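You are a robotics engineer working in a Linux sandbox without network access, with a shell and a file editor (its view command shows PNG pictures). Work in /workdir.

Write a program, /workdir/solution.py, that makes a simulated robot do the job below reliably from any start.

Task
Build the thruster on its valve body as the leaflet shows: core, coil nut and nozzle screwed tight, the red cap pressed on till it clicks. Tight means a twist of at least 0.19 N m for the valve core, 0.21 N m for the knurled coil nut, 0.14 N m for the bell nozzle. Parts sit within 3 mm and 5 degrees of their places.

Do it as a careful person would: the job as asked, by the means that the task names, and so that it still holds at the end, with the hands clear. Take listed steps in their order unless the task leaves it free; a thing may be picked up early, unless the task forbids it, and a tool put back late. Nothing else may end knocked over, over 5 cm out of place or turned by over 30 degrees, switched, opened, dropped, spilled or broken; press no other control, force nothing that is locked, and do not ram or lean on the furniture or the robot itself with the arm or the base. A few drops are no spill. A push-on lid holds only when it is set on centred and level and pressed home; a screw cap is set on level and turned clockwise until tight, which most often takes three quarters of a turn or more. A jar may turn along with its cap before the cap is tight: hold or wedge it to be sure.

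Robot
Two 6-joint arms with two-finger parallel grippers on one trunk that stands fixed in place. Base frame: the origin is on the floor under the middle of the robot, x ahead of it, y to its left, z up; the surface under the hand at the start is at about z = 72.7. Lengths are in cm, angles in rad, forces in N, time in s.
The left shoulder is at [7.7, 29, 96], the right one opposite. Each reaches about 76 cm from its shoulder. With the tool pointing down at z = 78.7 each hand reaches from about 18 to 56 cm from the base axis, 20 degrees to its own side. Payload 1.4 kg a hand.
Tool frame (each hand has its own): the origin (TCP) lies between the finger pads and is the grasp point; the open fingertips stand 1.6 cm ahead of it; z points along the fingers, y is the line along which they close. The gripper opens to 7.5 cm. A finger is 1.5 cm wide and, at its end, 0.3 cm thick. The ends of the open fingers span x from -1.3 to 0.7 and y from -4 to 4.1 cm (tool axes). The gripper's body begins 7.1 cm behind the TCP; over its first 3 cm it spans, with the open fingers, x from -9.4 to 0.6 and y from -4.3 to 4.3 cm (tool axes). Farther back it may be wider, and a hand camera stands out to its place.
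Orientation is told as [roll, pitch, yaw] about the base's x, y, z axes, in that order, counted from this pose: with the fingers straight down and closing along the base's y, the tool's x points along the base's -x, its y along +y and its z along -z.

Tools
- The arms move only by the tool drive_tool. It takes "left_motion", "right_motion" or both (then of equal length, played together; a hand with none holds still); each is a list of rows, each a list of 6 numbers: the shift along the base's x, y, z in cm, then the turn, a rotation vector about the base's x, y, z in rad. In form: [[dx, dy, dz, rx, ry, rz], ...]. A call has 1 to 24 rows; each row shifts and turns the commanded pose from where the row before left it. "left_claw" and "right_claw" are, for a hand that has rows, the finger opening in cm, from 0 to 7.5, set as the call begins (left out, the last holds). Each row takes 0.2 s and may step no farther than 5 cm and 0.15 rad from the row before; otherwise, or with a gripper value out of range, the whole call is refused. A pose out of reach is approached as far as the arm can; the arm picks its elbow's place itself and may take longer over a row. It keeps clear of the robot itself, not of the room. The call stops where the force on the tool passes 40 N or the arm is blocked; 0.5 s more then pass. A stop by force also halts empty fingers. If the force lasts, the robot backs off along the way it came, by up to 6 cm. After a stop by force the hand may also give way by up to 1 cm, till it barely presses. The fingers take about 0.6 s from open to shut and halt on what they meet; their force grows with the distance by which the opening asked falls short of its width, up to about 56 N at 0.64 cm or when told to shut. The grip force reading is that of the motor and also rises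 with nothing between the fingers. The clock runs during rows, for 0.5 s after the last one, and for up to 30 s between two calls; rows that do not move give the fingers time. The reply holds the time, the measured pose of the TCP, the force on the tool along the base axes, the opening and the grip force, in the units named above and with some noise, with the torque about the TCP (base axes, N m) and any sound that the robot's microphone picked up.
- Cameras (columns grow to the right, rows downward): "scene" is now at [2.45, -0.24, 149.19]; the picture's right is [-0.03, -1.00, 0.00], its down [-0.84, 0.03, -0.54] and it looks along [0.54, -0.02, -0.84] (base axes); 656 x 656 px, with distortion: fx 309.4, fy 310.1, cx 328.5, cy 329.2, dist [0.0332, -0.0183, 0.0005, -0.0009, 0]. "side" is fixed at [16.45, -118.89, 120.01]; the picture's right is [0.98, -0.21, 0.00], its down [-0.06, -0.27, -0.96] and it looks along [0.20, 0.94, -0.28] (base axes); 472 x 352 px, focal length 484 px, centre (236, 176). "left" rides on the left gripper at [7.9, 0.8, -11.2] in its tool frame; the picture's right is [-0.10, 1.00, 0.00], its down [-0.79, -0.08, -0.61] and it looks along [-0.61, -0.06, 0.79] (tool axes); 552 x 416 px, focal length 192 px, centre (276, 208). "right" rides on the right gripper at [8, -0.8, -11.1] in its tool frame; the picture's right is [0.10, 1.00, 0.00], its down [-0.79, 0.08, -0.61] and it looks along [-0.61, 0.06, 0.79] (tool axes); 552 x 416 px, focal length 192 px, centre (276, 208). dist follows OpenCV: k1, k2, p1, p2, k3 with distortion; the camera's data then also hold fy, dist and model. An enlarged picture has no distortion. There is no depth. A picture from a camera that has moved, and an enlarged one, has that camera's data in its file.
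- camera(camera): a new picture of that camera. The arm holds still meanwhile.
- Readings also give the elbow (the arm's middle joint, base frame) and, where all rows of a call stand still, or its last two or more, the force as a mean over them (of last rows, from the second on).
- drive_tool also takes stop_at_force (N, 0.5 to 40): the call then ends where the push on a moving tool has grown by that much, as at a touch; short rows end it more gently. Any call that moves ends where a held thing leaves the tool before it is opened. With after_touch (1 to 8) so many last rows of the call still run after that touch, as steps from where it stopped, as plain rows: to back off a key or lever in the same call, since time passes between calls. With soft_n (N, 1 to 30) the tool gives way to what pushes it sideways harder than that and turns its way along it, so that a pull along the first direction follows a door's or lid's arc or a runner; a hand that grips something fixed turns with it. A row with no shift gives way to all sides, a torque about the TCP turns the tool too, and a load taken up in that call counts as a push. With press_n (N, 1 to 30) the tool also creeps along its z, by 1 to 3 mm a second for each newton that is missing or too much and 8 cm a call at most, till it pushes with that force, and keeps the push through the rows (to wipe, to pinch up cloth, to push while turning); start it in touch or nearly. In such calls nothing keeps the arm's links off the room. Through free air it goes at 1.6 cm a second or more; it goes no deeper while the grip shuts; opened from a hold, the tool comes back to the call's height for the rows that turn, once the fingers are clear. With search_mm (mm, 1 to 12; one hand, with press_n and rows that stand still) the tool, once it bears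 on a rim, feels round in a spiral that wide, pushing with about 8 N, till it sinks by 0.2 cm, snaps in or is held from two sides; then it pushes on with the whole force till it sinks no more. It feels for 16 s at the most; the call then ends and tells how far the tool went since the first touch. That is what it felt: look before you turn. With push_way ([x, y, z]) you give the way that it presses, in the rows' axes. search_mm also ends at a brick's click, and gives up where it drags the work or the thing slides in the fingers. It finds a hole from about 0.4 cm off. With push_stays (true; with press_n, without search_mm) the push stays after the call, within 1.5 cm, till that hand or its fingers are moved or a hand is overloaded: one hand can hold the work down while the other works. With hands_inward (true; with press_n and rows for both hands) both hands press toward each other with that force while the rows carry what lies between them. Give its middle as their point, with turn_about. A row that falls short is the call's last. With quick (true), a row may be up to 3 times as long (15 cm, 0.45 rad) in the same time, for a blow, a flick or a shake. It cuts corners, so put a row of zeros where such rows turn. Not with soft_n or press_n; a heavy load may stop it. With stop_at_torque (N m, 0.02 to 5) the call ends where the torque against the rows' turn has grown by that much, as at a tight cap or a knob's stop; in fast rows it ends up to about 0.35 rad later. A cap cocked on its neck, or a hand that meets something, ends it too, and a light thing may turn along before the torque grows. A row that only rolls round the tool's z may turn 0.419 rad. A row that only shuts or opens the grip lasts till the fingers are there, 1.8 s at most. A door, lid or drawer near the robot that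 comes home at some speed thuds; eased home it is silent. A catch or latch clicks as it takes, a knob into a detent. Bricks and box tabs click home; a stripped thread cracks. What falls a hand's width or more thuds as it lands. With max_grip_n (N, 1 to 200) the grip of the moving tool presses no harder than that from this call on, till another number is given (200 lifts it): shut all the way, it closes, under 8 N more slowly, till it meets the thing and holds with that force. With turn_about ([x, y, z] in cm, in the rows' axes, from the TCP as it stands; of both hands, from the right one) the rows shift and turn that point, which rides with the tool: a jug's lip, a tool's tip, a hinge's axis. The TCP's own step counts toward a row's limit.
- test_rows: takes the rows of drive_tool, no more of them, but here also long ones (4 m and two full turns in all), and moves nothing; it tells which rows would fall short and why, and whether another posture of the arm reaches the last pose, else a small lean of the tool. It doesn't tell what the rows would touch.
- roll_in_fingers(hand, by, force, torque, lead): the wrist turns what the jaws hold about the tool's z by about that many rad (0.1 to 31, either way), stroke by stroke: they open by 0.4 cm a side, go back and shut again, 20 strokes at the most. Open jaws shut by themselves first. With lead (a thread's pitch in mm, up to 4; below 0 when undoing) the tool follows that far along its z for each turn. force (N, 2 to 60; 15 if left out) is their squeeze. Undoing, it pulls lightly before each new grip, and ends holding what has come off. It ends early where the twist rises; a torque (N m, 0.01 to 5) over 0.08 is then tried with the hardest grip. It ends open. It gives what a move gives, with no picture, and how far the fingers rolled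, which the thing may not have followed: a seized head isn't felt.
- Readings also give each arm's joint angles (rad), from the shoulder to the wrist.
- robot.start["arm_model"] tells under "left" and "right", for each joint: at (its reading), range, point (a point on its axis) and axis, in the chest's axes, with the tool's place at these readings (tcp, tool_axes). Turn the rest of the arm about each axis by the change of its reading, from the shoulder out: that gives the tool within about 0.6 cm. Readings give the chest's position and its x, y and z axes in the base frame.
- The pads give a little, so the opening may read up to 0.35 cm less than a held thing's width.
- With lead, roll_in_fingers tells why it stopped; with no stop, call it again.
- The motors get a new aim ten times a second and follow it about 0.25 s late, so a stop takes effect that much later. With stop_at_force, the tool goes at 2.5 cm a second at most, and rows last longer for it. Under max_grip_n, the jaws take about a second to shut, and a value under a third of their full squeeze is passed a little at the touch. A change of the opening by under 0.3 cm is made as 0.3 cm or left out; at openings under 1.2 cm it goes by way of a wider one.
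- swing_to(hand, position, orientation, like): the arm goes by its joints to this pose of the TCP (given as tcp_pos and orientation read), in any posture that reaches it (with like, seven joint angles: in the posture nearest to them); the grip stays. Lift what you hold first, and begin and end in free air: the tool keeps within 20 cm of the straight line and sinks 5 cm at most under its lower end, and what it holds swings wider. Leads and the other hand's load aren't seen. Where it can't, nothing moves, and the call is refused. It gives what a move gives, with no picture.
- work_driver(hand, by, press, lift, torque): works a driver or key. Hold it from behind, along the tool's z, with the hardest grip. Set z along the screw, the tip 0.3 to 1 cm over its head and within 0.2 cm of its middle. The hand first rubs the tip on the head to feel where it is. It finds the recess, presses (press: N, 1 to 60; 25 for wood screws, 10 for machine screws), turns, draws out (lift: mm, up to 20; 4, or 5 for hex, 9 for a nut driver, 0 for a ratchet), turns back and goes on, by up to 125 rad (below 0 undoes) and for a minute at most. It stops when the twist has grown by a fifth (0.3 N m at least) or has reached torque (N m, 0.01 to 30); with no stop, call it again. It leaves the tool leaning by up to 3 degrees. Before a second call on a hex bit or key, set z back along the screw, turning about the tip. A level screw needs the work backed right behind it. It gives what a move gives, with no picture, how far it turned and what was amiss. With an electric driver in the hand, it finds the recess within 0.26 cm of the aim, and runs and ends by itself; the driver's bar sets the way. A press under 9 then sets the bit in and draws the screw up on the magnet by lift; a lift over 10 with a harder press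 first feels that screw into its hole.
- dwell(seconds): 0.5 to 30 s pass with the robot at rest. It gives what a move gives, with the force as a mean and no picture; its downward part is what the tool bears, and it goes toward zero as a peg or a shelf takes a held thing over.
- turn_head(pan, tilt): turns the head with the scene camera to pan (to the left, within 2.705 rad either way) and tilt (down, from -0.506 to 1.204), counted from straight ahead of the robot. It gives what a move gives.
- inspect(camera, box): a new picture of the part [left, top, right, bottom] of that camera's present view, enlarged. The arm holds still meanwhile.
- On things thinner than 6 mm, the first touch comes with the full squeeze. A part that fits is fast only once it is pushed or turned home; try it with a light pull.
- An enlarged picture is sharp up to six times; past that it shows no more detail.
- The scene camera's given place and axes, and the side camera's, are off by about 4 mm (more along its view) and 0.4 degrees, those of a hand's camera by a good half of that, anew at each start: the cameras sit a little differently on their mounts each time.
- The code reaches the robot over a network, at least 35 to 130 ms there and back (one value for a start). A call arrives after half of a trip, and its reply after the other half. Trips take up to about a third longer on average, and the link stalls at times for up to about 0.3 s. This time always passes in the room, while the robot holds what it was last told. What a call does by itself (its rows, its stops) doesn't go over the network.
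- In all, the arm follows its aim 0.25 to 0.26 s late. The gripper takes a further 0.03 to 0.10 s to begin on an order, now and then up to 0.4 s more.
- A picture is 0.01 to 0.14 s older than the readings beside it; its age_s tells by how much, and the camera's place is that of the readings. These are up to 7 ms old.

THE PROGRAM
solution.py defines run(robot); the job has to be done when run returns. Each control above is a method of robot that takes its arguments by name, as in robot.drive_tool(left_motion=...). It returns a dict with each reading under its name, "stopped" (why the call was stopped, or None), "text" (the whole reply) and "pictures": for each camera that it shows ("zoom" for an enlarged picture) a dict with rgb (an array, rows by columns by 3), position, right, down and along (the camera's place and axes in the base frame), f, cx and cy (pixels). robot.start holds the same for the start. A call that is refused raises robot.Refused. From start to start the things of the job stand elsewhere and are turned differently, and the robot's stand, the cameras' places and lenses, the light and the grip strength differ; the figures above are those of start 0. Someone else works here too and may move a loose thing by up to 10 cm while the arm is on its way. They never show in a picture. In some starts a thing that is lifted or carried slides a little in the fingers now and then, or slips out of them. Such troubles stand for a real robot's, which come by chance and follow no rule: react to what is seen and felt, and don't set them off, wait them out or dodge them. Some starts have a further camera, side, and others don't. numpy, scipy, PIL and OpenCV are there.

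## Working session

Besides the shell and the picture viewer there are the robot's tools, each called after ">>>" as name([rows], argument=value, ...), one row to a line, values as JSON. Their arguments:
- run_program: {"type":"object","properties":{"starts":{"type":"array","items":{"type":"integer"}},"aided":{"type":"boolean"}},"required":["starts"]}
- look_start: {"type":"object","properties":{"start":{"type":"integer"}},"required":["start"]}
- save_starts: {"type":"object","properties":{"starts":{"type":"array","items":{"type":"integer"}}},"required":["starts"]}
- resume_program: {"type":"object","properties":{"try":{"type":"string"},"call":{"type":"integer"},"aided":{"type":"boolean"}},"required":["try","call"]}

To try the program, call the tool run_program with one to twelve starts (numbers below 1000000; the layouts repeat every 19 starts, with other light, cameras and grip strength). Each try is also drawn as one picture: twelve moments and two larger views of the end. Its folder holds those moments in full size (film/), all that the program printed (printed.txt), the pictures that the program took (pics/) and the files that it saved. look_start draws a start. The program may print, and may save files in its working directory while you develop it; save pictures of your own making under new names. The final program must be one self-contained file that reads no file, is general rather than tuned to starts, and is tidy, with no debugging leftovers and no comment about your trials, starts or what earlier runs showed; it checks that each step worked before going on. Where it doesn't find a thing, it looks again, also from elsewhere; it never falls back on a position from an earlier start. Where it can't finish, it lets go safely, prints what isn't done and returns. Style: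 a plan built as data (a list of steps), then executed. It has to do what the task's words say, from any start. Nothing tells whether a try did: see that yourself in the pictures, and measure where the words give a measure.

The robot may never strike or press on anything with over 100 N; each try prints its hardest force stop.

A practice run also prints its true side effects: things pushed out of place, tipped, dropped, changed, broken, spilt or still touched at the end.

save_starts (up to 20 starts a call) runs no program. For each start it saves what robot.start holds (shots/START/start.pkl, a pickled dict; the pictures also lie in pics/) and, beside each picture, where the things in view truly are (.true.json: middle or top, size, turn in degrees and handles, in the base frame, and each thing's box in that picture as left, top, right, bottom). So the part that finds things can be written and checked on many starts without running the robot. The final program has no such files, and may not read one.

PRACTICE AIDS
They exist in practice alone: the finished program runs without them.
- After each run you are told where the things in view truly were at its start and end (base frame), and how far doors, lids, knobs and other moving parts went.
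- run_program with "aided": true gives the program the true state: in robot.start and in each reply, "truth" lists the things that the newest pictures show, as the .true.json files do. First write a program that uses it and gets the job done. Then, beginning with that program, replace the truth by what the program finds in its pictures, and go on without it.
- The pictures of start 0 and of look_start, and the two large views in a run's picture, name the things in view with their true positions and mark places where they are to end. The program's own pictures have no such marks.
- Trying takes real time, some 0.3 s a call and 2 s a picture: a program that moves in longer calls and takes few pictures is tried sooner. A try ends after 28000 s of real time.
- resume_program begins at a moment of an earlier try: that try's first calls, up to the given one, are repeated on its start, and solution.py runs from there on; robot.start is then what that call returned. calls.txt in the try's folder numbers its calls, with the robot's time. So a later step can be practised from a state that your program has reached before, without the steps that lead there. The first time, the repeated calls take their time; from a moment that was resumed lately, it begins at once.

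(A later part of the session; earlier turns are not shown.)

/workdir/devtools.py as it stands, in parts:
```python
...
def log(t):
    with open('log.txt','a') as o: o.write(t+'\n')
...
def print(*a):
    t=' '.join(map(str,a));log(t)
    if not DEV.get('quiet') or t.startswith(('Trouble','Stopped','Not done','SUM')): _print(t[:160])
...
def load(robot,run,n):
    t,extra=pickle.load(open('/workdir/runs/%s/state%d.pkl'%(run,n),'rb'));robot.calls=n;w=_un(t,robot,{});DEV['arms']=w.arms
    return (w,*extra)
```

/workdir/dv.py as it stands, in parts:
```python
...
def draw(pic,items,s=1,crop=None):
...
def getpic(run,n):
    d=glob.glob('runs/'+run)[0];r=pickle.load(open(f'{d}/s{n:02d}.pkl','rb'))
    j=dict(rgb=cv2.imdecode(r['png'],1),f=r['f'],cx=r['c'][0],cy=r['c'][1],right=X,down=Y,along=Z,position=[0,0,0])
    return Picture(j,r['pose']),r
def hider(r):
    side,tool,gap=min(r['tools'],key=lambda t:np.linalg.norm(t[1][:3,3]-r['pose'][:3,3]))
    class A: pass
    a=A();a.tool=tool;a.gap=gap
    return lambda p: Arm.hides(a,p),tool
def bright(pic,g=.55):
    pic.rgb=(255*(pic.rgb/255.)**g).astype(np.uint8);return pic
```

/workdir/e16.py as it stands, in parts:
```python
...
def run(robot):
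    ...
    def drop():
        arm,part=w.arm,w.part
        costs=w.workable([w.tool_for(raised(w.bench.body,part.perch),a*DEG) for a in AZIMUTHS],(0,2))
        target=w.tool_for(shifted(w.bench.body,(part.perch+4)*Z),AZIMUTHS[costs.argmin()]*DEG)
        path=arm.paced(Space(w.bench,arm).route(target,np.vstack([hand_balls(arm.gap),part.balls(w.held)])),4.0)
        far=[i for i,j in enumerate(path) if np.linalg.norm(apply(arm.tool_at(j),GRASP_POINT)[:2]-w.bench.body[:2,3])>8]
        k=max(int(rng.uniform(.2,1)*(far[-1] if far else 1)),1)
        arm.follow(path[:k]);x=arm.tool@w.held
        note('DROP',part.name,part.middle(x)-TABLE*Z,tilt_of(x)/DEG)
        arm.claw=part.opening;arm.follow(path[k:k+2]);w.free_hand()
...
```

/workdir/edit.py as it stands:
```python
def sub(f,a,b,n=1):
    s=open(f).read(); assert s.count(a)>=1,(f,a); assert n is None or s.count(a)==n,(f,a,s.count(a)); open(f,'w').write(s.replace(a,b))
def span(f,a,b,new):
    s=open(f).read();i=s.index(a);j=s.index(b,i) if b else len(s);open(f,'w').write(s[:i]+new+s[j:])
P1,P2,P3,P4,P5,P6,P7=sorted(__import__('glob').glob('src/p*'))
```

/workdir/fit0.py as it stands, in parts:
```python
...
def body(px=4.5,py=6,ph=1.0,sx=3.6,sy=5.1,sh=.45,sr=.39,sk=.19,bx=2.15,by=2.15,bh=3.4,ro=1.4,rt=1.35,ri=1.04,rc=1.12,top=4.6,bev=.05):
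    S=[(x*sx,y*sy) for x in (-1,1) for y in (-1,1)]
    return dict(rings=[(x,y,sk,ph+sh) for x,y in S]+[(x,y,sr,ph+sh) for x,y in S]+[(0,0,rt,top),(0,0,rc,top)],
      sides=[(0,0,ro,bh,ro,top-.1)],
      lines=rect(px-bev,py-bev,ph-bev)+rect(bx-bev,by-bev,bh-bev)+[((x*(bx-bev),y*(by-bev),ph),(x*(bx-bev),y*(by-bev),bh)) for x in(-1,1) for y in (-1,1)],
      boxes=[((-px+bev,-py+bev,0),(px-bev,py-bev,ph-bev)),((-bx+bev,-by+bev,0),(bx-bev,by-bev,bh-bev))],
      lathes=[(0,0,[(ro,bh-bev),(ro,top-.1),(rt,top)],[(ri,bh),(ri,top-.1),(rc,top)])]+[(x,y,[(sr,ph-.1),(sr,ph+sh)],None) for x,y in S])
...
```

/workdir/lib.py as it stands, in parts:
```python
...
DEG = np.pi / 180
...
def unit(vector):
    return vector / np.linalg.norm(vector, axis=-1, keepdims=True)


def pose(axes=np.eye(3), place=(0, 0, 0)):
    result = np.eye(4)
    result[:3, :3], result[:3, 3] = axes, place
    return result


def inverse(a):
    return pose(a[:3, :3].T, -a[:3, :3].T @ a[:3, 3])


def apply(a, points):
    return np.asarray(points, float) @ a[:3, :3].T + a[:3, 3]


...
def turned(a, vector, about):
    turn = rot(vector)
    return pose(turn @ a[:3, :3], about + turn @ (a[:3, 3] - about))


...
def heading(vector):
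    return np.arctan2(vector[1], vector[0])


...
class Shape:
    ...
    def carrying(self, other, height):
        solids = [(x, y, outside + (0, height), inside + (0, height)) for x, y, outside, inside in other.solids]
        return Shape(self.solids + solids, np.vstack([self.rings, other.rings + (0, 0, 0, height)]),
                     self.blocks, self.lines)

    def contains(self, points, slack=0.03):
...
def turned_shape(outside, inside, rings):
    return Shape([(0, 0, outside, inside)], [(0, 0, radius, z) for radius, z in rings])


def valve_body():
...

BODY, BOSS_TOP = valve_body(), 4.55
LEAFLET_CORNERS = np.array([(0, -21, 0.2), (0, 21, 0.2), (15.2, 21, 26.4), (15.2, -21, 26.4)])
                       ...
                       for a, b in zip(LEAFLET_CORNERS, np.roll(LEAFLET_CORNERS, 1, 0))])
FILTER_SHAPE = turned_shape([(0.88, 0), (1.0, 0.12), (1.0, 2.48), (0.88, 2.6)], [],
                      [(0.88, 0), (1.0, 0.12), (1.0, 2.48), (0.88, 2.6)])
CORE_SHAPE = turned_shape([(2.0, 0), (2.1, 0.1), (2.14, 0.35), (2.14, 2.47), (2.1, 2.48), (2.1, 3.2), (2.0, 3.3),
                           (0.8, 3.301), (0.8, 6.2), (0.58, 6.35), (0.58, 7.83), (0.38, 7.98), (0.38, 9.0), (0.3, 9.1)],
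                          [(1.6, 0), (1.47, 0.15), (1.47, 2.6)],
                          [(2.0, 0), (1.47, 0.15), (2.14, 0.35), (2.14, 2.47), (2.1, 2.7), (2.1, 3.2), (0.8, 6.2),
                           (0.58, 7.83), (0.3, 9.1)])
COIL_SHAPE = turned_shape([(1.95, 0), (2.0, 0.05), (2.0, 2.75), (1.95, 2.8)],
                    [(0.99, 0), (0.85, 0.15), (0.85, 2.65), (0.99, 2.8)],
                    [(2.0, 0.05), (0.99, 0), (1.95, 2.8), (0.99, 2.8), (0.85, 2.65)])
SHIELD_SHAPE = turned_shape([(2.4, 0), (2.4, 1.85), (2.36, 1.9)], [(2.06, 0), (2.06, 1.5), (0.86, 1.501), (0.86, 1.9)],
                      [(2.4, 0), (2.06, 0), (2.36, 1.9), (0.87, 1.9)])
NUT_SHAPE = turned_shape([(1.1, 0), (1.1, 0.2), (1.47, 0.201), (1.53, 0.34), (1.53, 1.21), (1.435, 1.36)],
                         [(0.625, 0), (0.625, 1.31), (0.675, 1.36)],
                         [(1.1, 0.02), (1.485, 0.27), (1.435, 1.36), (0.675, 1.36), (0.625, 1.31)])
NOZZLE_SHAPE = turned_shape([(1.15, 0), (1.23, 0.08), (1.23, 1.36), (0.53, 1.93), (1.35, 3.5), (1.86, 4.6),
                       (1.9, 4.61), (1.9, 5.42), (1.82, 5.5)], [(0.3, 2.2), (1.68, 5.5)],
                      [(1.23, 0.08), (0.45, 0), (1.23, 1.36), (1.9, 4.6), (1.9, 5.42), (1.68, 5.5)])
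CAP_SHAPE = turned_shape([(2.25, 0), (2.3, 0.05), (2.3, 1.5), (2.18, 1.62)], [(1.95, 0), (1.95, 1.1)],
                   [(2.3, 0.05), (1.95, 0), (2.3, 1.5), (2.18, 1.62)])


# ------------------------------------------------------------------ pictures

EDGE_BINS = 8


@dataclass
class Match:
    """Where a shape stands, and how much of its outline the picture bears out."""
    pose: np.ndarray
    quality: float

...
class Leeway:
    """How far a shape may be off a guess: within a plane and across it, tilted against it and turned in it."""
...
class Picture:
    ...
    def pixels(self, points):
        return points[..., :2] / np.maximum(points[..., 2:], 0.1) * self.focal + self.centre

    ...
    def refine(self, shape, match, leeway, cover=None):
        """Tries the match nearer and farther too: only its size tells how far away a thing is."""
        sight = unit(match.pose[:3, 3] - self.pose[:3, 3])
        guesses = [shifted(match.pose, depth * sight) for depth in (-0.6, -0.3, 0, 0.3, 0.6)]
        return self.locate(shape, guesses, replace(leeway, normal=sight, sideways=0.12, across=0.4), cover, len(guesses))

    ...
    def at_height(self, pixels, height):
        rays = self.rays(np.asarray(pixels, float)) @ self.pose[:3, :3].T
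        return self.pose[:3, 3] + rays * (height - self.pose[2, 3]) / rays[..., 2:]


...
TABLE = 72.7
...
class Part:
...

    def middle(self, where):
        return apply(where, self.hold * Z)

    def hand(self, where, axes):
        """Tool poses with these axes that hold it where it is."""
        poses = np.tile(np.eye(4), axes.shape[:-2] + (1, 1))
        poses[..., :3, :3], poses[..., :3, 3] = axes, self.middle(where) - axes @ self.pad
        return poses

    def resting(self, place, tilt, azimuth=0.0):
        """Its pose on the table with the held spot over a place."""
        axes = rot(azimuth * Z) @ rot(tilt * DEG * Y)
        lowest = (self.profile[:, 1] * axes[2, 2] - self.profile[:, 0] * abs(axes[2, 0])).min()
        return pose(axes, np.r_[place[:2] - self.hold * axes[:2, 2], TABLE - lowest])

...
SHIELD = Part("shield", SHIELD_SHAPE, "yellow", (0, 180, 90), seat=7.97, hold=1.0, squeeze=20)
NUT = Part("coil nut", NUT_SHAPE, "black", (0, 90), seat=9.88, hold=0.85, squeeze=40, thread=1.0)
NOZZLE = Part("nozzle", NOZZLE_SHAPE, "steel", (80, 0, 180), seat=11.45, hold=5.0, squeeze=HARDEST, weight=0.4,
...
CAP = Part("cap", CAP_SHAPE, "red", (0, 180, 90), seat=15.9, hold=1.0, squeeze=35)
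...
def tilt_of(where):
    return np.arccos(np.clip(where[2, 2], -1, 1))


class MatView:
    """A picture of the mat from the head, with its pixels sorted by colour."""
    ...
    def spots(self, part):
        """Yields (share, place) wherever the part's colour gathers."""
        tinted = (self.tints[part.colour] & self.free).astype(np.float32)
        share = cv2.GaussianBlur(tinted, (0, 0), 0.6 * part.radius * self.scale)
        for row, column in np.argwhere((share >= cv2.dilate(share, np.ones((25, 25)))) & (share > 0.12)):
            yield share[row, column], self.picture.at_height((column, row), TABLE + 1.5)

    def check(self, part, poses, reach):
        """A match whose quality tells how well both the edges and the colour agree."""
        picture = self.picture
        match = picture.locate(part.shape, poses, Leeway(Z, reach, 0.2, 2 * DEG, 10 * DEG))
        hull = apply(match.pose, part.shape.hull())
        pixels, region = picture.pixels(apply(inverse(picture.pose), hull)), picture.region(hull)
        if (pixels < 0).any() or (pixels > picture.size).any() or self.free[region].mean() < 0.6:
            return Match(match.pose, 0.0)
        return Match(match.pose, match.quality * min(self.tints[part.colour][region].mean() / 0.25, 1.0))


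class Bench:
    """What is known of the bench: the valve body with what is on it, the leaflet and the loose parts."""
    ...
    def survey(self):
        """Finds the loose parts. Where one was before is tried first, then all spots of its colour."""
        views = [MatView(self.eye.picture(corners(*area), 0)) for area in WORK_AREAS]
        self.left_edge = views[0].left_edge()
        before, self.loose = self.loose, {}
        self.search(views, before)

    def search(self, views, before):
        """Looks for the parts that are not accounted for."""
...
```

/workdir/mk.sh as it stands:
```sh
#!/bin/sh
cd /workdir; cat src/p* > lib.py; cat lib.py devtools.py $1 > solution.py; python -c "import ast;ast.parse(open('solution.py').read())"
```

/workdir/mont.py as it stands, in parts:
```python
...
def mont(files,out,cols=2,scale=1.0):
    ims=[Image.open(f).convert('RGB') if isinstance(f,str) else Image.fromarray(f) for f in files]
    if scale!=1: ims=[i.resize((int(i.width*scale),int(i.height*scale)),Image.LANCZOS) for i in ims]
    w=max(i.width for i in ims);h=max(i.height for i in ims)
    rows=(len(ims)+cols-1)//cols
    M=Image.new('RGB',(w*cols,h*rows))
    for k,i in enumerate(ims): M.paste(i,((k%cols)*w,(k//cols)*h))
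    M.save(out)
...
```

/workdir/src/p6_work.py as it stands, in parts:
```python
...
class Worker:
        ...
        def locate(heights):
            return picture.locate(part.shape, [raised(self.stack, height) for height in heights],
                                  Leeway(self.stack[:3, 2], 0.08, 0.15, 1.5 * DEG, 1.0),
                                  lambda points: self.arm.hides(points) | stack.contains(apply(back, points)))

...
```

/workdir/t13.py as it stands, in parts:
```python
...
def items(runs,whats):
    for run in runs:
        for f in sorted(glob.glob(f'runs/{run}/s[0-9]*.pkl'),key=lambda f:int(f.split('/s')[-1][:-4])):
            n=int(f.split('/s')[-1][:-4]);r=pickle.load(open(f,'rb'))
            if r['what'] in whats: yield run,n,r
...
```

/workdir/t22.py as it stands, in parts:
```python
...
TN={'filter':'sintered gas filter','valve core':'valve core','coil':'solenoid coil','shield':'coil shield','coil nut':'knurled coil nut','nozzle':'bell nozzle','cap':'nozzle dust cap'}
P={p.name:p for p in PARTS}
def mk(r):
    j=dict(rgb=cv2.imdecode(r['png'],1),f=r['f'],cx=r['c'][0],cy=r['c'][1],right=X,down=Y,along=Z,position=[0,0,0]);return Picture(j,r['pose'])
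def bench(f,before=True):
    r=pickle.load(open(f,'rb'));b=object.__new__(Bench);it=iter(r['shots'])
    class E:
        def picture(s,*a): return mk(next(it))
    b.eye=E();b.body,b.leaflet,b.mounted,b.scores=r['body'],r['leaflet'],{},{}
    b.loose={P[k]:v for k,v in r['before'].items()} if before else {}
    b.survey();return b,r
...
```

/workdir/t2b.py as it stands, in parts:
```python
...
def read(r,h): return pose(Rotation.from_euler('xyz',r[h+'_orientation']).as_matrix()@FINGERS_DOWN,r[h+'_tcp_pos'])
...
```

View /workdir/v/a.png

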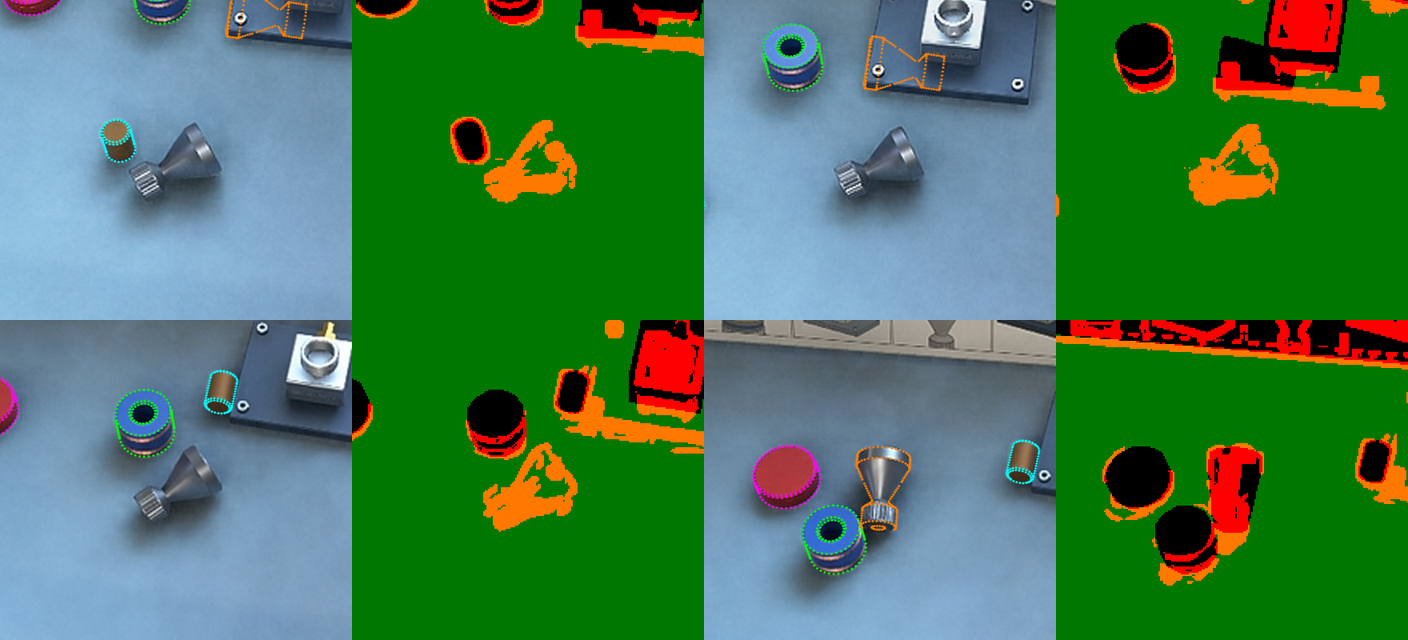

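```bash
cd /workdir && export OMP_NUM_THREADS=1 OPENBLAS_NUM_THREADS=1 && cat > /tmp/ed.py <<'EOF'
from edit import *
sub(P1,"BODY, BOSS_TOP = valve_body(), 4.55","BODY, PLATE_TOP, BOSS_TOP = valve_body(), 0.96, 4.55") if 'BODY, BOSS_TOP = valve_body' in open(P1).read() else sub(P2,"BODY, BOSS_TOP = valve_body(), 4.55","BODY, PLATE_TOP, BOSS_TOP = valve_body(), 0.96, 4.55")
sub(P4,'''    def middle(self, where):
        return apply(where, self.hold * Z)
''','''    def middle(self, where):
        return apply(where, self.height / 2 * Z)

    def held_spot(self, where):
        return apply(where, self.hold * Z)
''')
sub(P4,"axes, self.middle(where) - axes @ self.pad","axes, self.held_spot(where) - axes @ self.pad")
sub(P4,'''"""Its pose on the table with the held spot over a place."""''','''"""Its pose on the table with its middle over a place."""''')
sub(P4,"place[:2] - self.hold * axes[:2, 2]","place[:2] - self.height / 2 * axes[:2, 2]")
s=open(P6).read().replace('part.middle(','part.held_spot(');open(P6,'w').write(s)
sub(P4,'''        return Match(match.pose, match.quality * min(self.tints[part.colour][region].mean() / 0.25, 1.0))
''','''        tilt = min(part.rests, key=lambda rest: abs(rest * DEG - tilt_of(match.pose)))
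        pixel = picture.pixels(apply(inverse(picture.pose), part.middle(match.pose)))
        place = picture.at_height(pixel, part.middle(part.resting(Z, tilt))[2])
        return Match(part.resting(place, tilt, heading(match.pose[:3, 2])),
                     match.quality * min(self.tints[part.colour][region].mean() / 0.25, 1.0))
''')
sub(P4,'"""A match whose quality tells how well both the edges and the colour agree."""','"""A match that rests on the table, whose quality tells how well both the edges and the colour agree."""')
sub(P4,'NUT_SHAPE, "black", (0, 90)','NUT_SHAPE, "black", (0, 180, 90)')
EOF
PYTHONPATH=. python /tmp/ed.py && sed -i 's/part.middle(x)/part.held_spot(x)/' e16.py && ./mk.sh e14.py && cat > t24.py <<'EOF'
from t22 import *
def one(f):
    r=pickle.load(open(f,'rb'));views=[MatView(mk(s)) for s in r['shots']];out=[]
    for p in (NUT,CAP,SHIELD):
        t=r['truth'][TN[p.name]]
        if t['tilt'] not in(0,180,179,1):continue
        q=[max(v.check(p,[p.resting(np.array(t['centre']),tl)],1.2).quality for v in views) for tl in (0,180)]
        out.append((f,p.name,t['tilt']>90,*q))
    return out
if __name__=='__main__':
    fs=sorted(glob.glob('runs/035*/survey[0-9]*.pkl'))
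    with Pool(4) as p: R=sum(p.map(one,fs),[])
    np.set_printoptions(precision=2)
    for n in ('coil nut','cap','shield'):
        for fl in(False,True):
            A=np.array([x[3:] for x in R if x[1]==n and x[2]==fl])
            if len(A): print(n,'flipped' if fl else 'upright',len(A),'q up',np.percentile(A[:,0],[0,50,100]),'q flip',np.percentile(A[:,1],[0,50,100]),'flip-up',np.percentile(A[:,1]-A[:,0],[0,5,50,95,100]))
EOF
time python t24.py; time python t22.py '035*' nobefore
```

```text
coil nut upright 108 q up [0.79 0.91 0.92] q flip [0.53 0.58 0.65] flip-up [-0.38 -0.36 -0.32 -0.22 -0.2 ]
coil nut flipped 32 q up [0.72 0.77 0.81] q flip [0.58 0.67 0.73] flip-up [-0.22 -0.22 -0.1   0.    0.01]
cap upright 135 q up [0.72 0.81 0.86] q flip [0.52 0.57 0.66] flip-up [-0.26 -0.25 -0.2  -0.19 -0.18]
cap flipped 5 q up [0.71 0.71 0.72] q flip [0.74 0.75 0.75] flip-up [0.03 0.03 0.03 0.04 0.04]
shield upright 126 q up [0.79 0.84 0.89] q flip [0.45 0.53 0.56] flip-up [-0.37 -0.35 -0.33 -0.26 -0.25]
shield flipped 13 q up [0.68 0.69 0.7 ] q flip [0.77 0.78 0.78] flip-up [0.09 0.09 0.09 0.1  0.1 ]
start1/survey262 coil nut 0.74 [ 0.1  0.5 -0. ] 0.0 [51.8, -21.8, 73.4] -81.0 180
start1/survey358 valve core 0.50 [-0.1  0.3  0. ] 106 [46.3, -21.1, 74.3] -127.0 106
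start1/survey415 coil nut 0.73 [-0.   0.6 -0. ] 0.0 [52.0, -20.8, 73.4] -77.0 180
start1/survey546 coil nut 0.72 [ 0.1  0.5 -0. ] 0.0 [52.6, -20.0, 73.4] -75.0 180
start10/survey36 valve core 0.48 [-0.8 -0.1  0. ] 90 [42.4, 14.5, 74.8] -156.0 90
start10/survey70 valve core 0.49 [-0.6  0.4  0. ] 106 [31.8, -16.4, 74.3] 149.0 106
start10/survey90 valve core 0.49 [-0.7  0.2  0. ] 106 [35.7, -1.3, 74.3] 148.0 106
start10/survey98 coil nut 0.40 None None [53.7, -1.8, 73.4] 13.0 0
start10/survey351 valve core 0.46 [-0.6  0.   0. ] 106 [40.4, -22.0, 74.3] -108.0 106
start13/survey307 coil nut 0.80 [ 0.  -0.4 -0. ] 0.0 [40.8, -12.9, 73.4] 87.0 180
start13/survey474 coil nut 0.81 [-0.  -0.4 -0. ] 0.0 [41.7, -12.6, 73.4] 84.0 180
start13/survey510 cap 0.72 [ 0.  -0.3  0. ] 0.0 [57.7, 19.6, 73.5] -126.0 180
start13/survey588 coil nut 0.81 [ 0.  -0.4 -0. ] 0.0 [42.0, -12.2, 73.4] 86.0 180
start4/survey132 valve core 0.47 [-0.7  0.2  0. ] 90 [53.9, -5.5, 74.8] 94.0 90
cap q [71. 72. 81.] coil q [71. 71. 77.] shield q [74. 78. 83.] filter q [63. 65. 71.] coil nut q [40. 73. 91.] valve core q [45. 47. 55.] nozzle q [54. 56. 60.] 140
real	0m19.420s
user	0m35.697s
sys	0m2.312s

real	2m27.124s
user	4m46.378s
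sys	0m2.220s
```

```bash
cd /workdir && export OMP_NUM_THREADS=1 OPENBLAS_NUM_THREADS=1 && grep -B6 -E "HELD (coil nut|cap).* t1[78]" runs/035_start1/log.txt runs/035_start13/log.txt | grep -E "hover|hold" | cut -c1-150; cat > t25.py <<'EOF'
from t22 import *
ims=[]
for a in sys.argv[1:]:
    run,n=a.split(':');pic,r=getpic('035_start'+run,int(n));p=P[r['ctx']['part']];hide,tool=hider(r);w=r['where']
    f=turned(w,np.pi*unit(np.cross(w[:3,2],X)),p.middle(w))
    ms=[pic.refine(p.shape,pic.locate(p.shape,[x],Leeway(Z,.4,.3,1.5*DEG,5*DEG),hide),Leeway(Z,0,0,DEG,DEG),hide) for x in (w,f)]
    print(a,p.name,['%.2f'%m.quality for m in ms])
    bright(pic,.5);ims.append(cv2.resize(draw(pic,[(p.shape,inverse(pic.pose)@ms[1].pose)],3,12),(420,400)))
mont(ims,'v/a.png',3,1)
EOF
```

```text
runs/035_start1/log.txt-399@667 hover 0.60 [0.02 -0.18 -0.35] <57>
runs/035_start1/log.txt-404@673 hold 2.83 [0.31 0.36 0.36] [0.25 -0.02 1.45] 0.35 <58>
runs/035_start1/log.txt-531@888 hover 0.51 [-0.24 -0.14 0.12] <71>
runs/035_start1/log.txt-536@894 hold 2.80 [0.33 0.44 0.44] [0.36 -0.02 1.07] 14.75 <72>
runs/035_start13/log.txt-456@742 hover 0.62 [0.04 0.13 -0.62] <64>
runs/035_start13/log.txt-463@750 hold 2.89 [0.35 0.40 0.40] [0.07 0.00 1.41] 0.54 <65>
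runs/035_start13/log.txt-571@926 hover 0.62 [0.07 -0.06 -0.68] <76>
runs/035_start13/log.txt-578@934 hold 2.89 [0.34 0.35 0.41] [-0.06 0.00 1.52] 0.74 <77>
runs/035_start13/log.txt-590@956 hover 0.65 [0.48 0.02 -0.38] <78>
runs/035_start13/log.txt-596@962 hold 4.45 [0.38 0.45 0.52] [0.11 -0.03 1.00] 0.35 <79>
```

```bash
cd /workdir && export OMP_NUM_THREADS=1 OPENBLAS_NUM_THREADS=1 && python t25.py 1:57 1:58 13:64 13:65 13:78 13:79
```

```text
1:57 coil nut ['0.61', '0.57']
1:58 coil nut ['0.36', '0.47']
13:64 coil nut ['0.62', '0.56']
13:65 coil nut ['0.40', '0.43']
13:78 cap ['0.72', '0.60']
13:79 cap ['0.52', '0.51']
```

View /workdir/v/a.png

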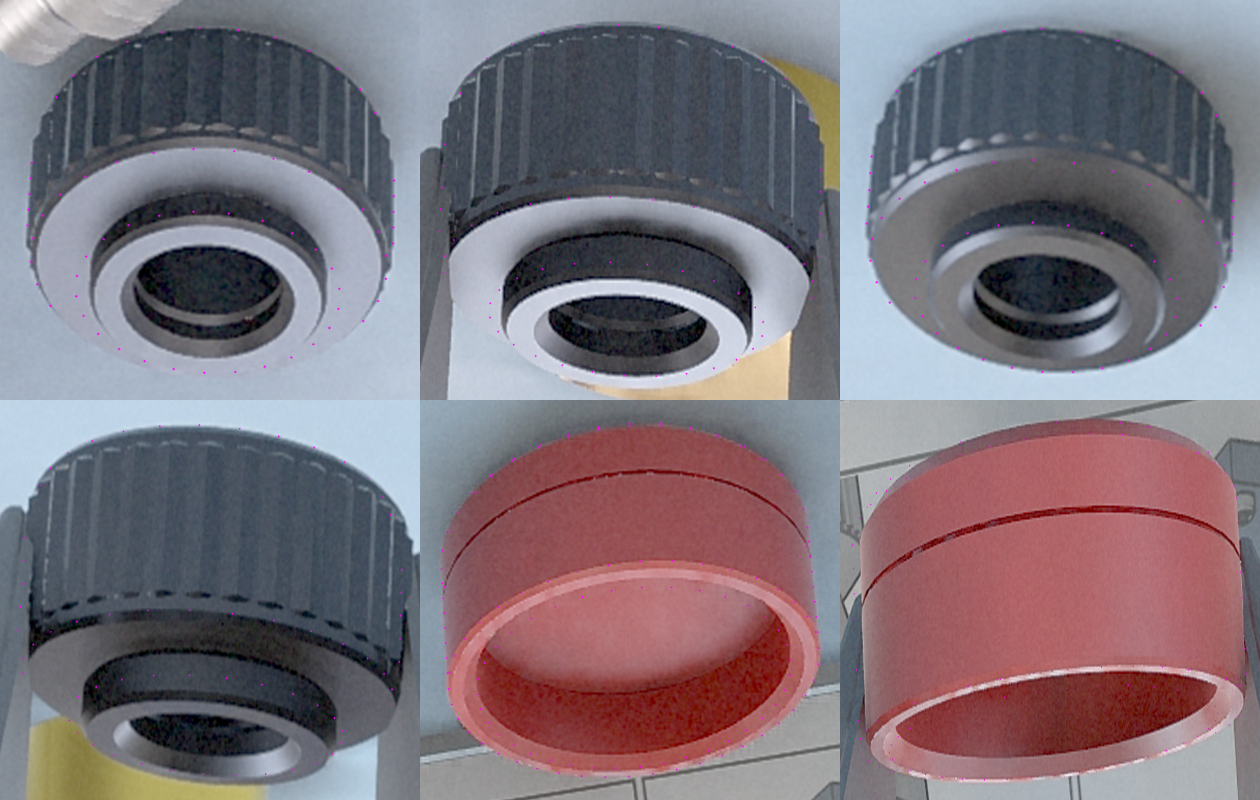

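```bash
cd /workdir && export OMP_NUM_THREADS=1 OPENBLAS_NUM_THREADS=1 && cat > t26.py <<'EOF'
from t22 import *
def nut(rc,h,rch,rb,ru,zu,rt):
    return turned_shape([(rt,0),(rc,0.05),(rc,h),(ru,h+.001),(1.53,zu),(1.53,1.21),(1.435,1.36)],[(rch,0),(rb,rch-rb),(0.625,1.31),(0.675,1.36)],
      [(rt,0),(rch,0),(rb,rch-rb),(rc,h),(ru,h),(1.435,1.36),(0.675,1.36),(0.625,1.31)])
def cap(ro,rch,ri,zi,zg,zl):
    return turned_shape([(ro,0),(2.3,0.05),(2.3,1.5),(2.18,1.62)],[(rch,0),(ri,zl),(ri,zi)],
      [(2.3,0.05),(rch,0),(ri,zl),(ri,zi),(2.3,zg),(2.3,1.5),(2.18,1.62)])
def load(lst):
    out=[]
    for a in lst:
        run,n=a.split(':');pic,r=getpic('035_start'+run,int(n));p=P[r['ctx']['part']];hide,tool=hider(r);w=r['where']
        f=turned(w,np.pi*unit(np.cross(w[:3,2],X)),p.middle(w));out.append([pic,hide,f])
    return out
def score(shape,D,upd=False):
    qs=[]
    for d in D:
        pic,hide,f=d
        m=pic.refine(shape,pic.locate(shape,[f],Leeway(Z,.3,.3,2*DEG,5*DEG),hide),Leeway(Z,0,0,2*DEG,2*DEG),hide) if upd else pic.locate(shape,[f],Leeway(Z,.05,.3,2*DEG,2*DEG),hide)
        if upd:d[2]=m.pose
        qs.append(m.quality)
    return np.array(qs)
if __name__=='__main__':
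  np.set_printoptions(precision=3)
  for fn,x,lst in((nut,[.95,.32,.72,.6,1.43,.45,.9],'1:57 1:58 13:64 13:65 13:76 13:77 1:71'),(cap,[2.25,2.1,1.93,1.3,1.1,.15],'13:78 13:79')):
    D=load(lst.split());x=np.array(x)
    for step in(.06,.04,.03,.02,.01):
        score(fn(*x),D,True);best=score(fn(*x),D).mean()
        for i in range(len(x)):
            for s in(-step,step,-2*step,2*step):
                y=x.copy();y[i]+=s;q=score(fn(*y),D).mean()
                if q>best+.001:best,x=q,y
    print(x,score(fn(*x),D,True))
    ims=[cv2.resize(draw(bright(d[0],.5),[(fn(*x),inverse(d[0].pose)@d[2])],2,12),(420,400)) for d in D[:4]]
    if fn is nut: keep=ims
  mont(keep+ims,'v/a.png',3,1)
EOF
time python t26.py
```

```text
[0.96 0.29 0.72 0.72 1.43 0.39 0.93] [0.833 0.842 0.741 0.774 0.827 0.827 0.855]
[2.15 2.11 1.95 1.18 0.97 0.16] [0.795 0.68 ]
real	0m26.816s
user	0m26.678s
sys	0m0.068s
```

View /workdir/v/a.png

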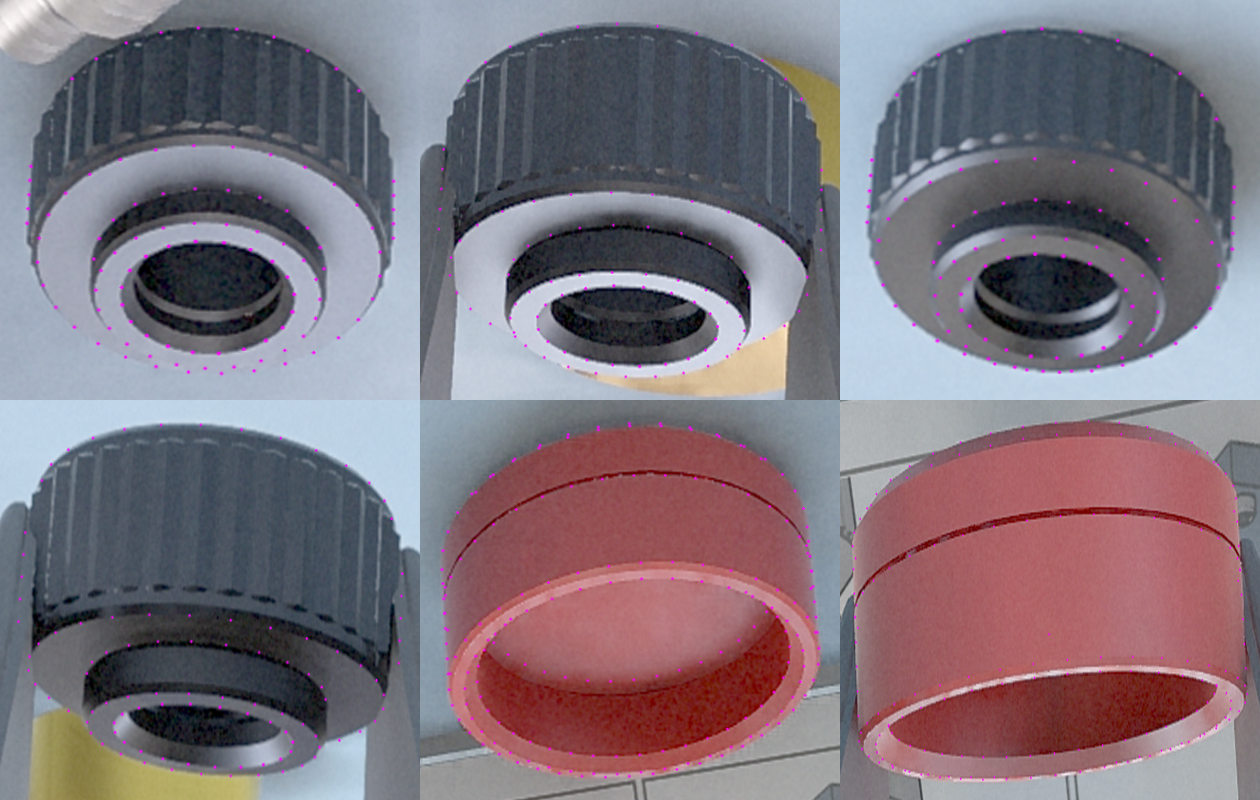

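```bash
cd /workdir && export OMP_NUM_THREADS=1 OPENBLAS_NUM_THREADS=1 && cat > t27.py <<'EOF'
from t22 import *
NEW={'coil nut':[turned_shape([(0.93,0),(0.96,0.05),(0.96,0.29),(1.43,0.291),(1.53,0.39),(1.53,1.21),(1.435,1.36)],[(0.72,0),(0.625,0.1),(0.625,1.31),(0.675,1.36)],rings) for rings in(
  [(0.93,0),(0.72,0),(0.96,0.29),(1.43,0.29),(1.435,1.36),(0.675,1.36),(0.625,1.31)],
  [(0.93,0),(0.72,0),(0.96,0.29),(1.47,0.31),(1.435,1.36),(0.675,1.36),(0.625,1.31)])],
 'cap':[turned_shape([(2.25,0),(2.3,0.05),(2.3,1.5),(2.18,1.62)],[(2.11,0),(1.95,0.16),(1.95,1.18)],[(2.3,0.05),(2.11,0),(1.95,0.16),(1.95,1.18),(2.3,g),(2.3,1.5),(2.18,1.62)]) for g in (0.97,1.02)]}
def one(f):
    r=pickle.load(open(f,'rb'));c=r['ctx']
    if r['what'] not in('hover','hold','mounted') or c['part'] not in NEW: return
    run=f.split('/')[1];n=int(os.path.basename(f)[1:-4])
    if r['what']=='mounted' and c['part']!='cap' and n%3: return
    pic,r=getpic(run,n);p=P[c['part']];hide,tool=hider(r);w=r['where'];out=[]
    if r['what']=='mounted':
        st=BODY
        for k,h in c['mounted'].items(): st=st.carrying(P[k].shape,h)
        back=inverse(c['stack']);cover=lambda q: hide(q)|st.contains(apply(back,q))
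    for sh in [p.shape]+NEW[p.name]:
        if r['what']=='mounted':
            m=pic.locate(sh,[w],Leeway(c['stack'][:3,2],0.08,0.15,1.5*DEG,1.0),cover)
            out.append([m.quality,(back@m.pose)[2,3]-(c['truth'][TN[p.name]]['centre'][2]-TABLE-p.height/2),0,0])
        else:
            m=pic.refine(sh,Match(w,0),Leeway(Z,0,0,DEG,DEG),hide);s=unit(w[:3,3]-pic.pose[:3,3]);d=p.held_spot(m.pose)-p.held_spot(w)
            f2=pic.refine(sh,pic.locate(sh,[turned(m.pose,np.pi*X,p.middle(m.pose))],Leeway(Z,.3,.3,1.5*DEG,5*DEG),hide),Leeway(Z,0,0,DEG,DEG),hide)
            out.append([m.quality,d@s,np.linalg.norm(d-(d@s)*s),f2.quality-m.quality])
    return p.name,r['what'],out
if __name__=='__main__':
    fs=sorted(glob.glob('runs/034*/s[0-9]*.pkl')+glob.glob('runs/033*/s[0-9]*.pkl'))
    with Pool(4) as p: R=[x for x in p.map(one,fs,8) if x]
    np.set_printoptions(precision=2)
    for n in NEW:
        for k in('hover','hold','mounted'):
            A=np.array([x[2] for x in R if x[:2]==(n,k) and x[2][0][0]>.35])
            for i in range(3): print(n,k,len(A),i,'q',np.percentile(A[:,i,0],[0,50]),'depth/height',np.percentile(A[:,i,1],[0,50,100]),'lat %.2f'%A[:,i,2].max(),'flip-up',np.percentile(A[:,i,3],[50,100]))
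EOF
time python t27.py
```

```text
coil nut hover 12 0 q [0.71 0.78] depth/height [-0.05 -0.01  0.07] lat 0.01 flip-up [-0.21 -0.16]
coil nut hover 12 1 q [0.76 0.83] depth/height [-0.16 -0.09 -0.04] lat 0.01 flip-up [-0.36 -0.3 ]
coil nut hover 12 2 q [0.79 0.86] depth/height [-0.13 -0.08 -0.01] lat 0.01 flip-up [-0.4  -0.35]
coil nut hold 36 0 q [0.57 0.74] depth/height [-0.03  0.    0.32] lat 0.03 flip-up [-0.29 -0.15]
coil nut hold 36 1 q [0.63 0.73] depth/height [-0.4  -0.34 -0.05] lat 0.04 flip-up [-0.4  -0.26]
coil nut hold 36 2 q [0.62 0.72] depth/height [-0.41 -0.22  0.05] lat 0.04 flip-up [-0.42 -0.29]
coil nut mounted 95 0 q [0.47 0.63] depth/height [-0.04  0.04  2.03] lat 0.00 flip-up [0. 0.]
coil nut mounted 95 1 q [0.53 0.66] depth/height [-0.03  0.04  2.03] lat 0.00 flip-up [0. 0.]
coil nut mounted 95 2 q [0.52 0.66] depth/height [-0.03  0.04  2.03] lat 0.00 flip-up [0. 0.]
cap hover 12 0 q [0.72 0.75] depth/height [-0.01  0.    0.06] lat 0.00 flip-up [-0.13 -0.11]
cap hover 12 1 q [0.71 0.73] depth/height [-0.02  0.    0.07] lat 0.01 flip-up [-0.28 -0.24]
cap hover 12 2 q [0.69 0.72] depth/height [-0.02 -0.    0.05] lat 0.00 flip-up [-0.27 -0.25]
cap hold 35 0 q [0.58 0.62] depth/height [-0.02  0.    0.03] lat 0.00 flip-up [-0.13 -0.06]
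cap hold 35 1 q [0.56 0.6 ] depth/height [-0.09 -0.01  0.06] lat 0.01 flip-up [-0.22 -0.17]
cap hold 35 2 q [0.55 0.6 ] depth/height [-0.09 -0.    0.05] lat 0.01 flip-up [-0.22 -0.17]
cap mounted 11 0 q [0.69 0.8 ] depth/height [-0.18 -0.05  0.01] lat 0.00 flip-up [0. 0.]
cap mounted 11 1 q [0.69 0.75] depth/height [-0.19 -0.08 -0.01] lat 0.00 flip-up [0. 0.]
cap mounted 11 2 q [0.69 0.76] depth/height [-0.18 -0.08 -0.  ] lat 0.00 flip-up [0. 0.]
real	0m30.641s
user	0m58.301s
sys	0m1.307s
```

```bash
cd /workdir && python - <<'EOF'
import glob,re,numpy as np
np.set_printoptions(precision=2,suppress=True,linewidth=200)
D={};W={}
for run in sorted(glob.glob('runs/03[134]*')):
    part=None
    for l in open(run+'/log.txt'):
        m=re.search(r'grasp (.+?) (left|right)',l)
        if m: part=m[1]
        m=re.search(r'seated \[(.*?)\]',l)
        if m: D.setdefault(part,[]).append(np.array(m[1].split(),float))
        if 'wriggle' in l: W[part]=W.get(part,0)+1
for k,v in D.items(): print(k,len(v),'mean',np.mean(v,0),'sd',np.std(v,0),'wriggles',W.get(k,0))
print(np.array(D['coil nut']).T)
EOF
```

```text
filter 16 mean [ 0.08  0.01 -0.04] sd [0.14 0.02 0.06] wriggles 6
valve core 16 mean [-0.01  0.01 -0.1 ] sd [0.08 0.02 0.04] wriggles 12
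coil 16 mean [-0.05  0.01  0.05] sd [0.04 0.03 0.05] wriggles 10
shield 16 mean [ 0.13  0.02 -0.07] sd [0.04 0.04 0.02] wriggles 0
coil nut 16 mean [0.04 0.01 0.02] sd [0.11 0.02 0.04] wriggles 10
nozzle 15 mean [ 0.11 -0.    0.06] sd [0.08 0.03 0.03] wriggles 3
cap 15 mean [0.26 0.01 0.05] sd [0.05 0.03 0.05] wriggles 14
[[ 0.07  0.19  0.16 -0.13  0.08  0.04 -0.01 -0.22  0.27 -0.01  0.08  0.08 -0.03  0.08  0.01 -0.04]
 [ 0.03  0.03  0.01  0.    0.02  0.02  0.   -0.04  0.01  0.   -0.01 -0.02  0.03  0.    0.01  0.01]
 [ 0.01 -0.03 -0.03  0.06  0.    0.02  0.04  0.1  -0.07  0.06  0.01  0.    0.06  0.03  0.04  0.04]]
```

```bash
cd /workdir && export OMP_NUM_THREADS=1 OPENBLAS_NUM_THREADS=1 && cat > t28.py <<'EOF'
from t27 import *
def one(f):
    r=pickle.load(open(f,'rb'));c=r['ctx']
    if r['what'] not in('hover',): return
    p=P[c['part']];t=c['truth'][TN[p.name]];w=r['where']
    if t['tilt']>170: return
    e=p.middle(w)-t['centre'];s=unit(p.middle(w)-r['pose'][:3,3])
    e[:2]-=c['body'][:2,3]-np.round((c['body'][:2,3]-(2,4))/5)*5-(2,4)
    if np.linalg.norm(e)>1.5: return
    return p.name,e[2],e@s,s[2],np.linalg.norm(p.middle(w)-r['pose'][:3,3])
if __name__=='__main__':
    fs=sorted(glob.glob('runs/03[1345]*/s[0-9]*.pkl'))
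    with Pool(4) as p: R=[x for x in p.map(one,fs,8) if x]
    np.set_printoptions(precision=2)
    for n in P:
        A=np.array([x[1:] for x in R if x[0]==n]);print(n,len(A),'dz, depth, sz, dist',np.median(A,0),A.std(0))
EOF
python t28.py
```

```text
cap 28 dz, depth, sz, dist [-0.35  0.36 -0.59 17.52] [0.11 0.17 0.05 0.43]
coil 33 dz, depth, sz, dist [-0.17  0.1  -0.55 17.15] [0.14 0.1  0.03 0.47]
shield 35 dz, depth, sz, dist [-0.11  0.12 -0.55 17.02] [0.25 0.14 0.14 0.82]
filter 32 dz, depth, sz, dist [-0.15  0.14 -0.6  17.84] [0.15 0.14 0.16 0.83]
coil nut 29 dz, depth, sz, dist [-0.07 -0.04 -0.55 16.99] [0.16 0.15 0.04 0.36]
valve core 51 dz, depth, sz, dist [-0.14  0.11 -0.98 19.99] [0.14 0.12 0.18 1.55]
nozzle 42 dz, depth, sz, dist [-0.24  0.23 -0.99 19.56] [0.12 0.12 0.12 1.21]
```

```bash
cd /workdir && export OMP_NUM_THREADS=1 OPENBLAS_NUM_THREADS=1 && cat > /tmp/ed.py <<'EOF'
from edit import *
f=P1 if 'FILTER_SHAPE =' in open(P1).read() else P2
span(f,'FILTER_SHAPE =','\n\n# ------------------------------------------------------------------ pictures','''FILTER_SHAPE = turned_shape(
    outside=[(0.88, 0), (1.0, 0.12), (1.0, 2.48), (0.88, 2.6)],
    inside=[],
    rings=[(0.88, 0), (1.0, 0.12), (1.0, 2.48), (0.88, 2.6)])
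CORE_SHAPE = turned_shape(
    outside=[(2.0, 0), (2.1, 0.1), (2.14, 0.35), (2.14, 2.47), (2.1, 2.48), (2.1, 3.2), (2.0, 3.3), (0.8, 3.301),
             (0.8, 6.2), (0.58, 6.35), (0.58, 7.83), (0.38, 7.98), (0.38, 9.0), (0.3, 9.1)],
    inside=[(1.6, 0), (1.47, 0.15), (1.47, 2.6)],
    rings=[(2.0, 0), (1.47, 0.15), (2.14, 0.35), (2.14, 2.47), (2.1, 2.7), (2.1, 3.2), (0.8, 6.2), (0.58, 7.83),
           (0.3, 9.1)])
COIL_SHAPE = turned_shape(
    outside=[(1.95, 0), (2.0, 0.05), (2.0, 2.75), (1.95, 2.8)],
    inside=[(0.99, 0), (0.85, 0.15), (0.85, 2.65), (0.99, 2.8)],
    rings=[(2.0, 0.05), (0.99, 0), (1.95, 2.8), (0.99, 2.8), (0.85, 2.65)])
SHIELD_SHAPE = turned_shape(
    outside=[(2.4, 0), (2.4, 1.85), (2.36, 1.9)],
    inside=[(2.06, 0), (2.06, 1.5), (0.86, 1.501), (0.86, 1.9)],
    rings=[(2.4, 0), (2.06, 0), (2.36, 1.9), (0.87, 1.9)])
NUT_SHAPE = turned_shape(
    outside=[(0.94, 0), (0.97, 0.05), (0.97, 0.295), (1.45, 0.296), (1.55, 0.395), (1.55, 1.225), (1.455, 1.38)],
    inside=[(0.73, 0), (0.635, 0.1), (0.635, 1.33), (0.685, 1.38)],
    rings=[(0.94, 0), (0.73, 0), (0.97, 0.295), (1.49, 0.315), (1.455, 1.38), (0.685, 1.38), (0.635, 1.33)])
NOZZLE_SHAPE = turned_shape(
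    outside=[(1.15, 0), (1.23, 0.08), (1.23, 1.36), (0.53, 1.93), (1.35, 3.5), (1.86, 4.6), (1.9, 4.61), (1.9, 5.42),
             (1.82, 5.5)],
    inside=[(0.3, 2.2), (1.68, 5.5)],
    rings=[(1.23, 0.08), (0.45, 0), (1.23, 1.36), (1.9, 4.6), (1.9, 5.42), (1.68, 5.5)])
CAP_SHAPE = turned_shape(
    outside=[(2.22, 0), (2.265, 0.05), (2.265, 1.48), (2.15, 1.6)],
    inside=[(2.08, 0), (1.92, 0.16), (1.92, 1.16)],
    rings=[(2.265, 0.05), (2.08, 0), (1.92, 0.16), (1.92, 1.16), (2.265, 0.97), (2.265, 1.48), (2.15, 1.6)])
''')
EOF
PYTHONPATH=. python /tmp/ed.py && ./mk.sh e14.py && python t24.py && python t27.py | grep " 0 q"; cat > /tmp/t.py <<'EOF'
from t22 import *
r=pickle.load(open('runs/035_start10/survey98.pkl','rb'));views=[]
search=Bench.search
def s2(self,v,before): views[:]=v;search(self,v,before)
Bench.search=s2;b,r=bench('runs/035_start10/survey98.pkl',False)
print([(round(float(s),2),p[:2].round()) for s,p in sorted([x for v in views for x in v.spots(NUT)],key=lambda e:-e[0])][:14], b.scores[NUT].quality,b.body[:2,3])
EOF
PYTHONPATH=. python /tmp/t.py
```

```text
coil nut upright 108 q up [0.78 0.87 0.89] q flip [0.48 0.51 0.56] flip-up [-0.4  -0.39 -0.36 -0.31 -0.29]
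coil nut flipped 32 q up [0.68 0.76 0.81] q flip [0.67 0.72 0.76] flip-up [-0.09 -0.08 -0.04 -0.    0.01]
cap upright 135 q up [0.66 0.75 0.78] q flip [0.51 0.55 0.6 ] flip-up [-0.21 -0.21 -0.2  -0.16 -0.15]
cap flipped 5 q up [0.58 0.59 0.6 ] q flip [0.65 0.65 0.66] flip-up [0.06 0.06 0.06 0.07 0.07]
shield upright 126 q up [0.79 0.84 0.89] q flip [0.45 0.53 0.56] flip-up [-0.37 -0.35 -0.33 -0.26 -0.25]
shield flipped 13 q up [0.68 0.69 0.7 ] q flip [0.77 0.78 0.78] flip-up [0.09 0.09 0.09 0.1  0.1 ]
coil nut hover 12 0 q [0.79 0.85] depth/height [0.08 0.17 0.22] lat 0.02 flip-up [-0.4  -0.35]
coil nut hold 36 0 q [0.63 0.73] depth/height [-0.21 -0.01  0.25] lat 0.04 flip-up [-0.42 -0.27]
coil nut mounted 95 0 q [0.47 0.65] depth/height [-0.06  0.02  2.02] lat 0.00 flip-up [0. 0.]
cap hover 12 0 q [0.68 0.72] depth/height [-0.28 -0.26 -0.19] lat 0.01 flip-up [-0.27 -0.23]
cap hold 35 0 q [0.56 0.61] depth/height [-0.29 -0.23 -0.17] lat 0.01 flip-up [-0.23 -0.17]
cap mounted 11 0 q [0.7  0.77] depth/height [-0.09 -0.02  0.04] lat 0.00 flip-up [0. 0.]Traceback (most recent call last):
  File "/tmp/t.py", line 1, in <module>
    from t22 import *
  File "/workdir/t22.py", line 1, in <module>
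    from dv import *
  File "/workdir/dv.py", line 1, in <module>
    from lib import *
  File "/workdir/lib.py", line 12, in <module>
    import cv2
ModuleNotFoundError: No module named 'cv2'
```

```bash
cd /workdir && export OMP_NUM_THREADS=1 OPENBLAS_NUM_THREADS=1 && cp /tmp/t.py t29.py && cat >> t29.py <<'EOF'
v=views[1];pic=v.picture;c=np.array(r['truth']['knurled coil nut']['centre'])
im=draw(pic,[(p.shape,inverse(pic.pose)@x) for p,x in b.loose.items()],2)
u=(pic.pixels(apply(inverse(pic.pose),c))*2).astype(int)
m=np.dstack([v.tints['black']*255,v.free*120,0*v.free]).astype(np.uint8);m=cv2.resize(m,None,fx=2,fy=2,interpolation=cv2.INTER_NEAREST)
sl=np.s_[max(u[1]-250,0):u[1]+350,max(u[0]-320,0):u[0]+300]
mont([im[sl],m[sl]],'v/a.png',2,0.8)
EOF
python t29.py
```

```text
[(0.79, array([18., 48.])), (0.55, array([32., 31.])), (0.52, array([22., -3.])), (0.5, array([22., -4.])), (0.37, array([46.,  5.])), (0.36, array([46.,  5.])), (0.34, array([30.,  7.])), (0.34, array([47.,  9.])), (0.33, array([46., 13.])), (0.33, array([47.,  9.])), (0.31, array([30.,  7.])), (0.3, array([46., 13.])), (0.27, array([33., -4.])), (0.24, array([40., 33.]))] 0.8875113228983361 [51.3  9. ]
```

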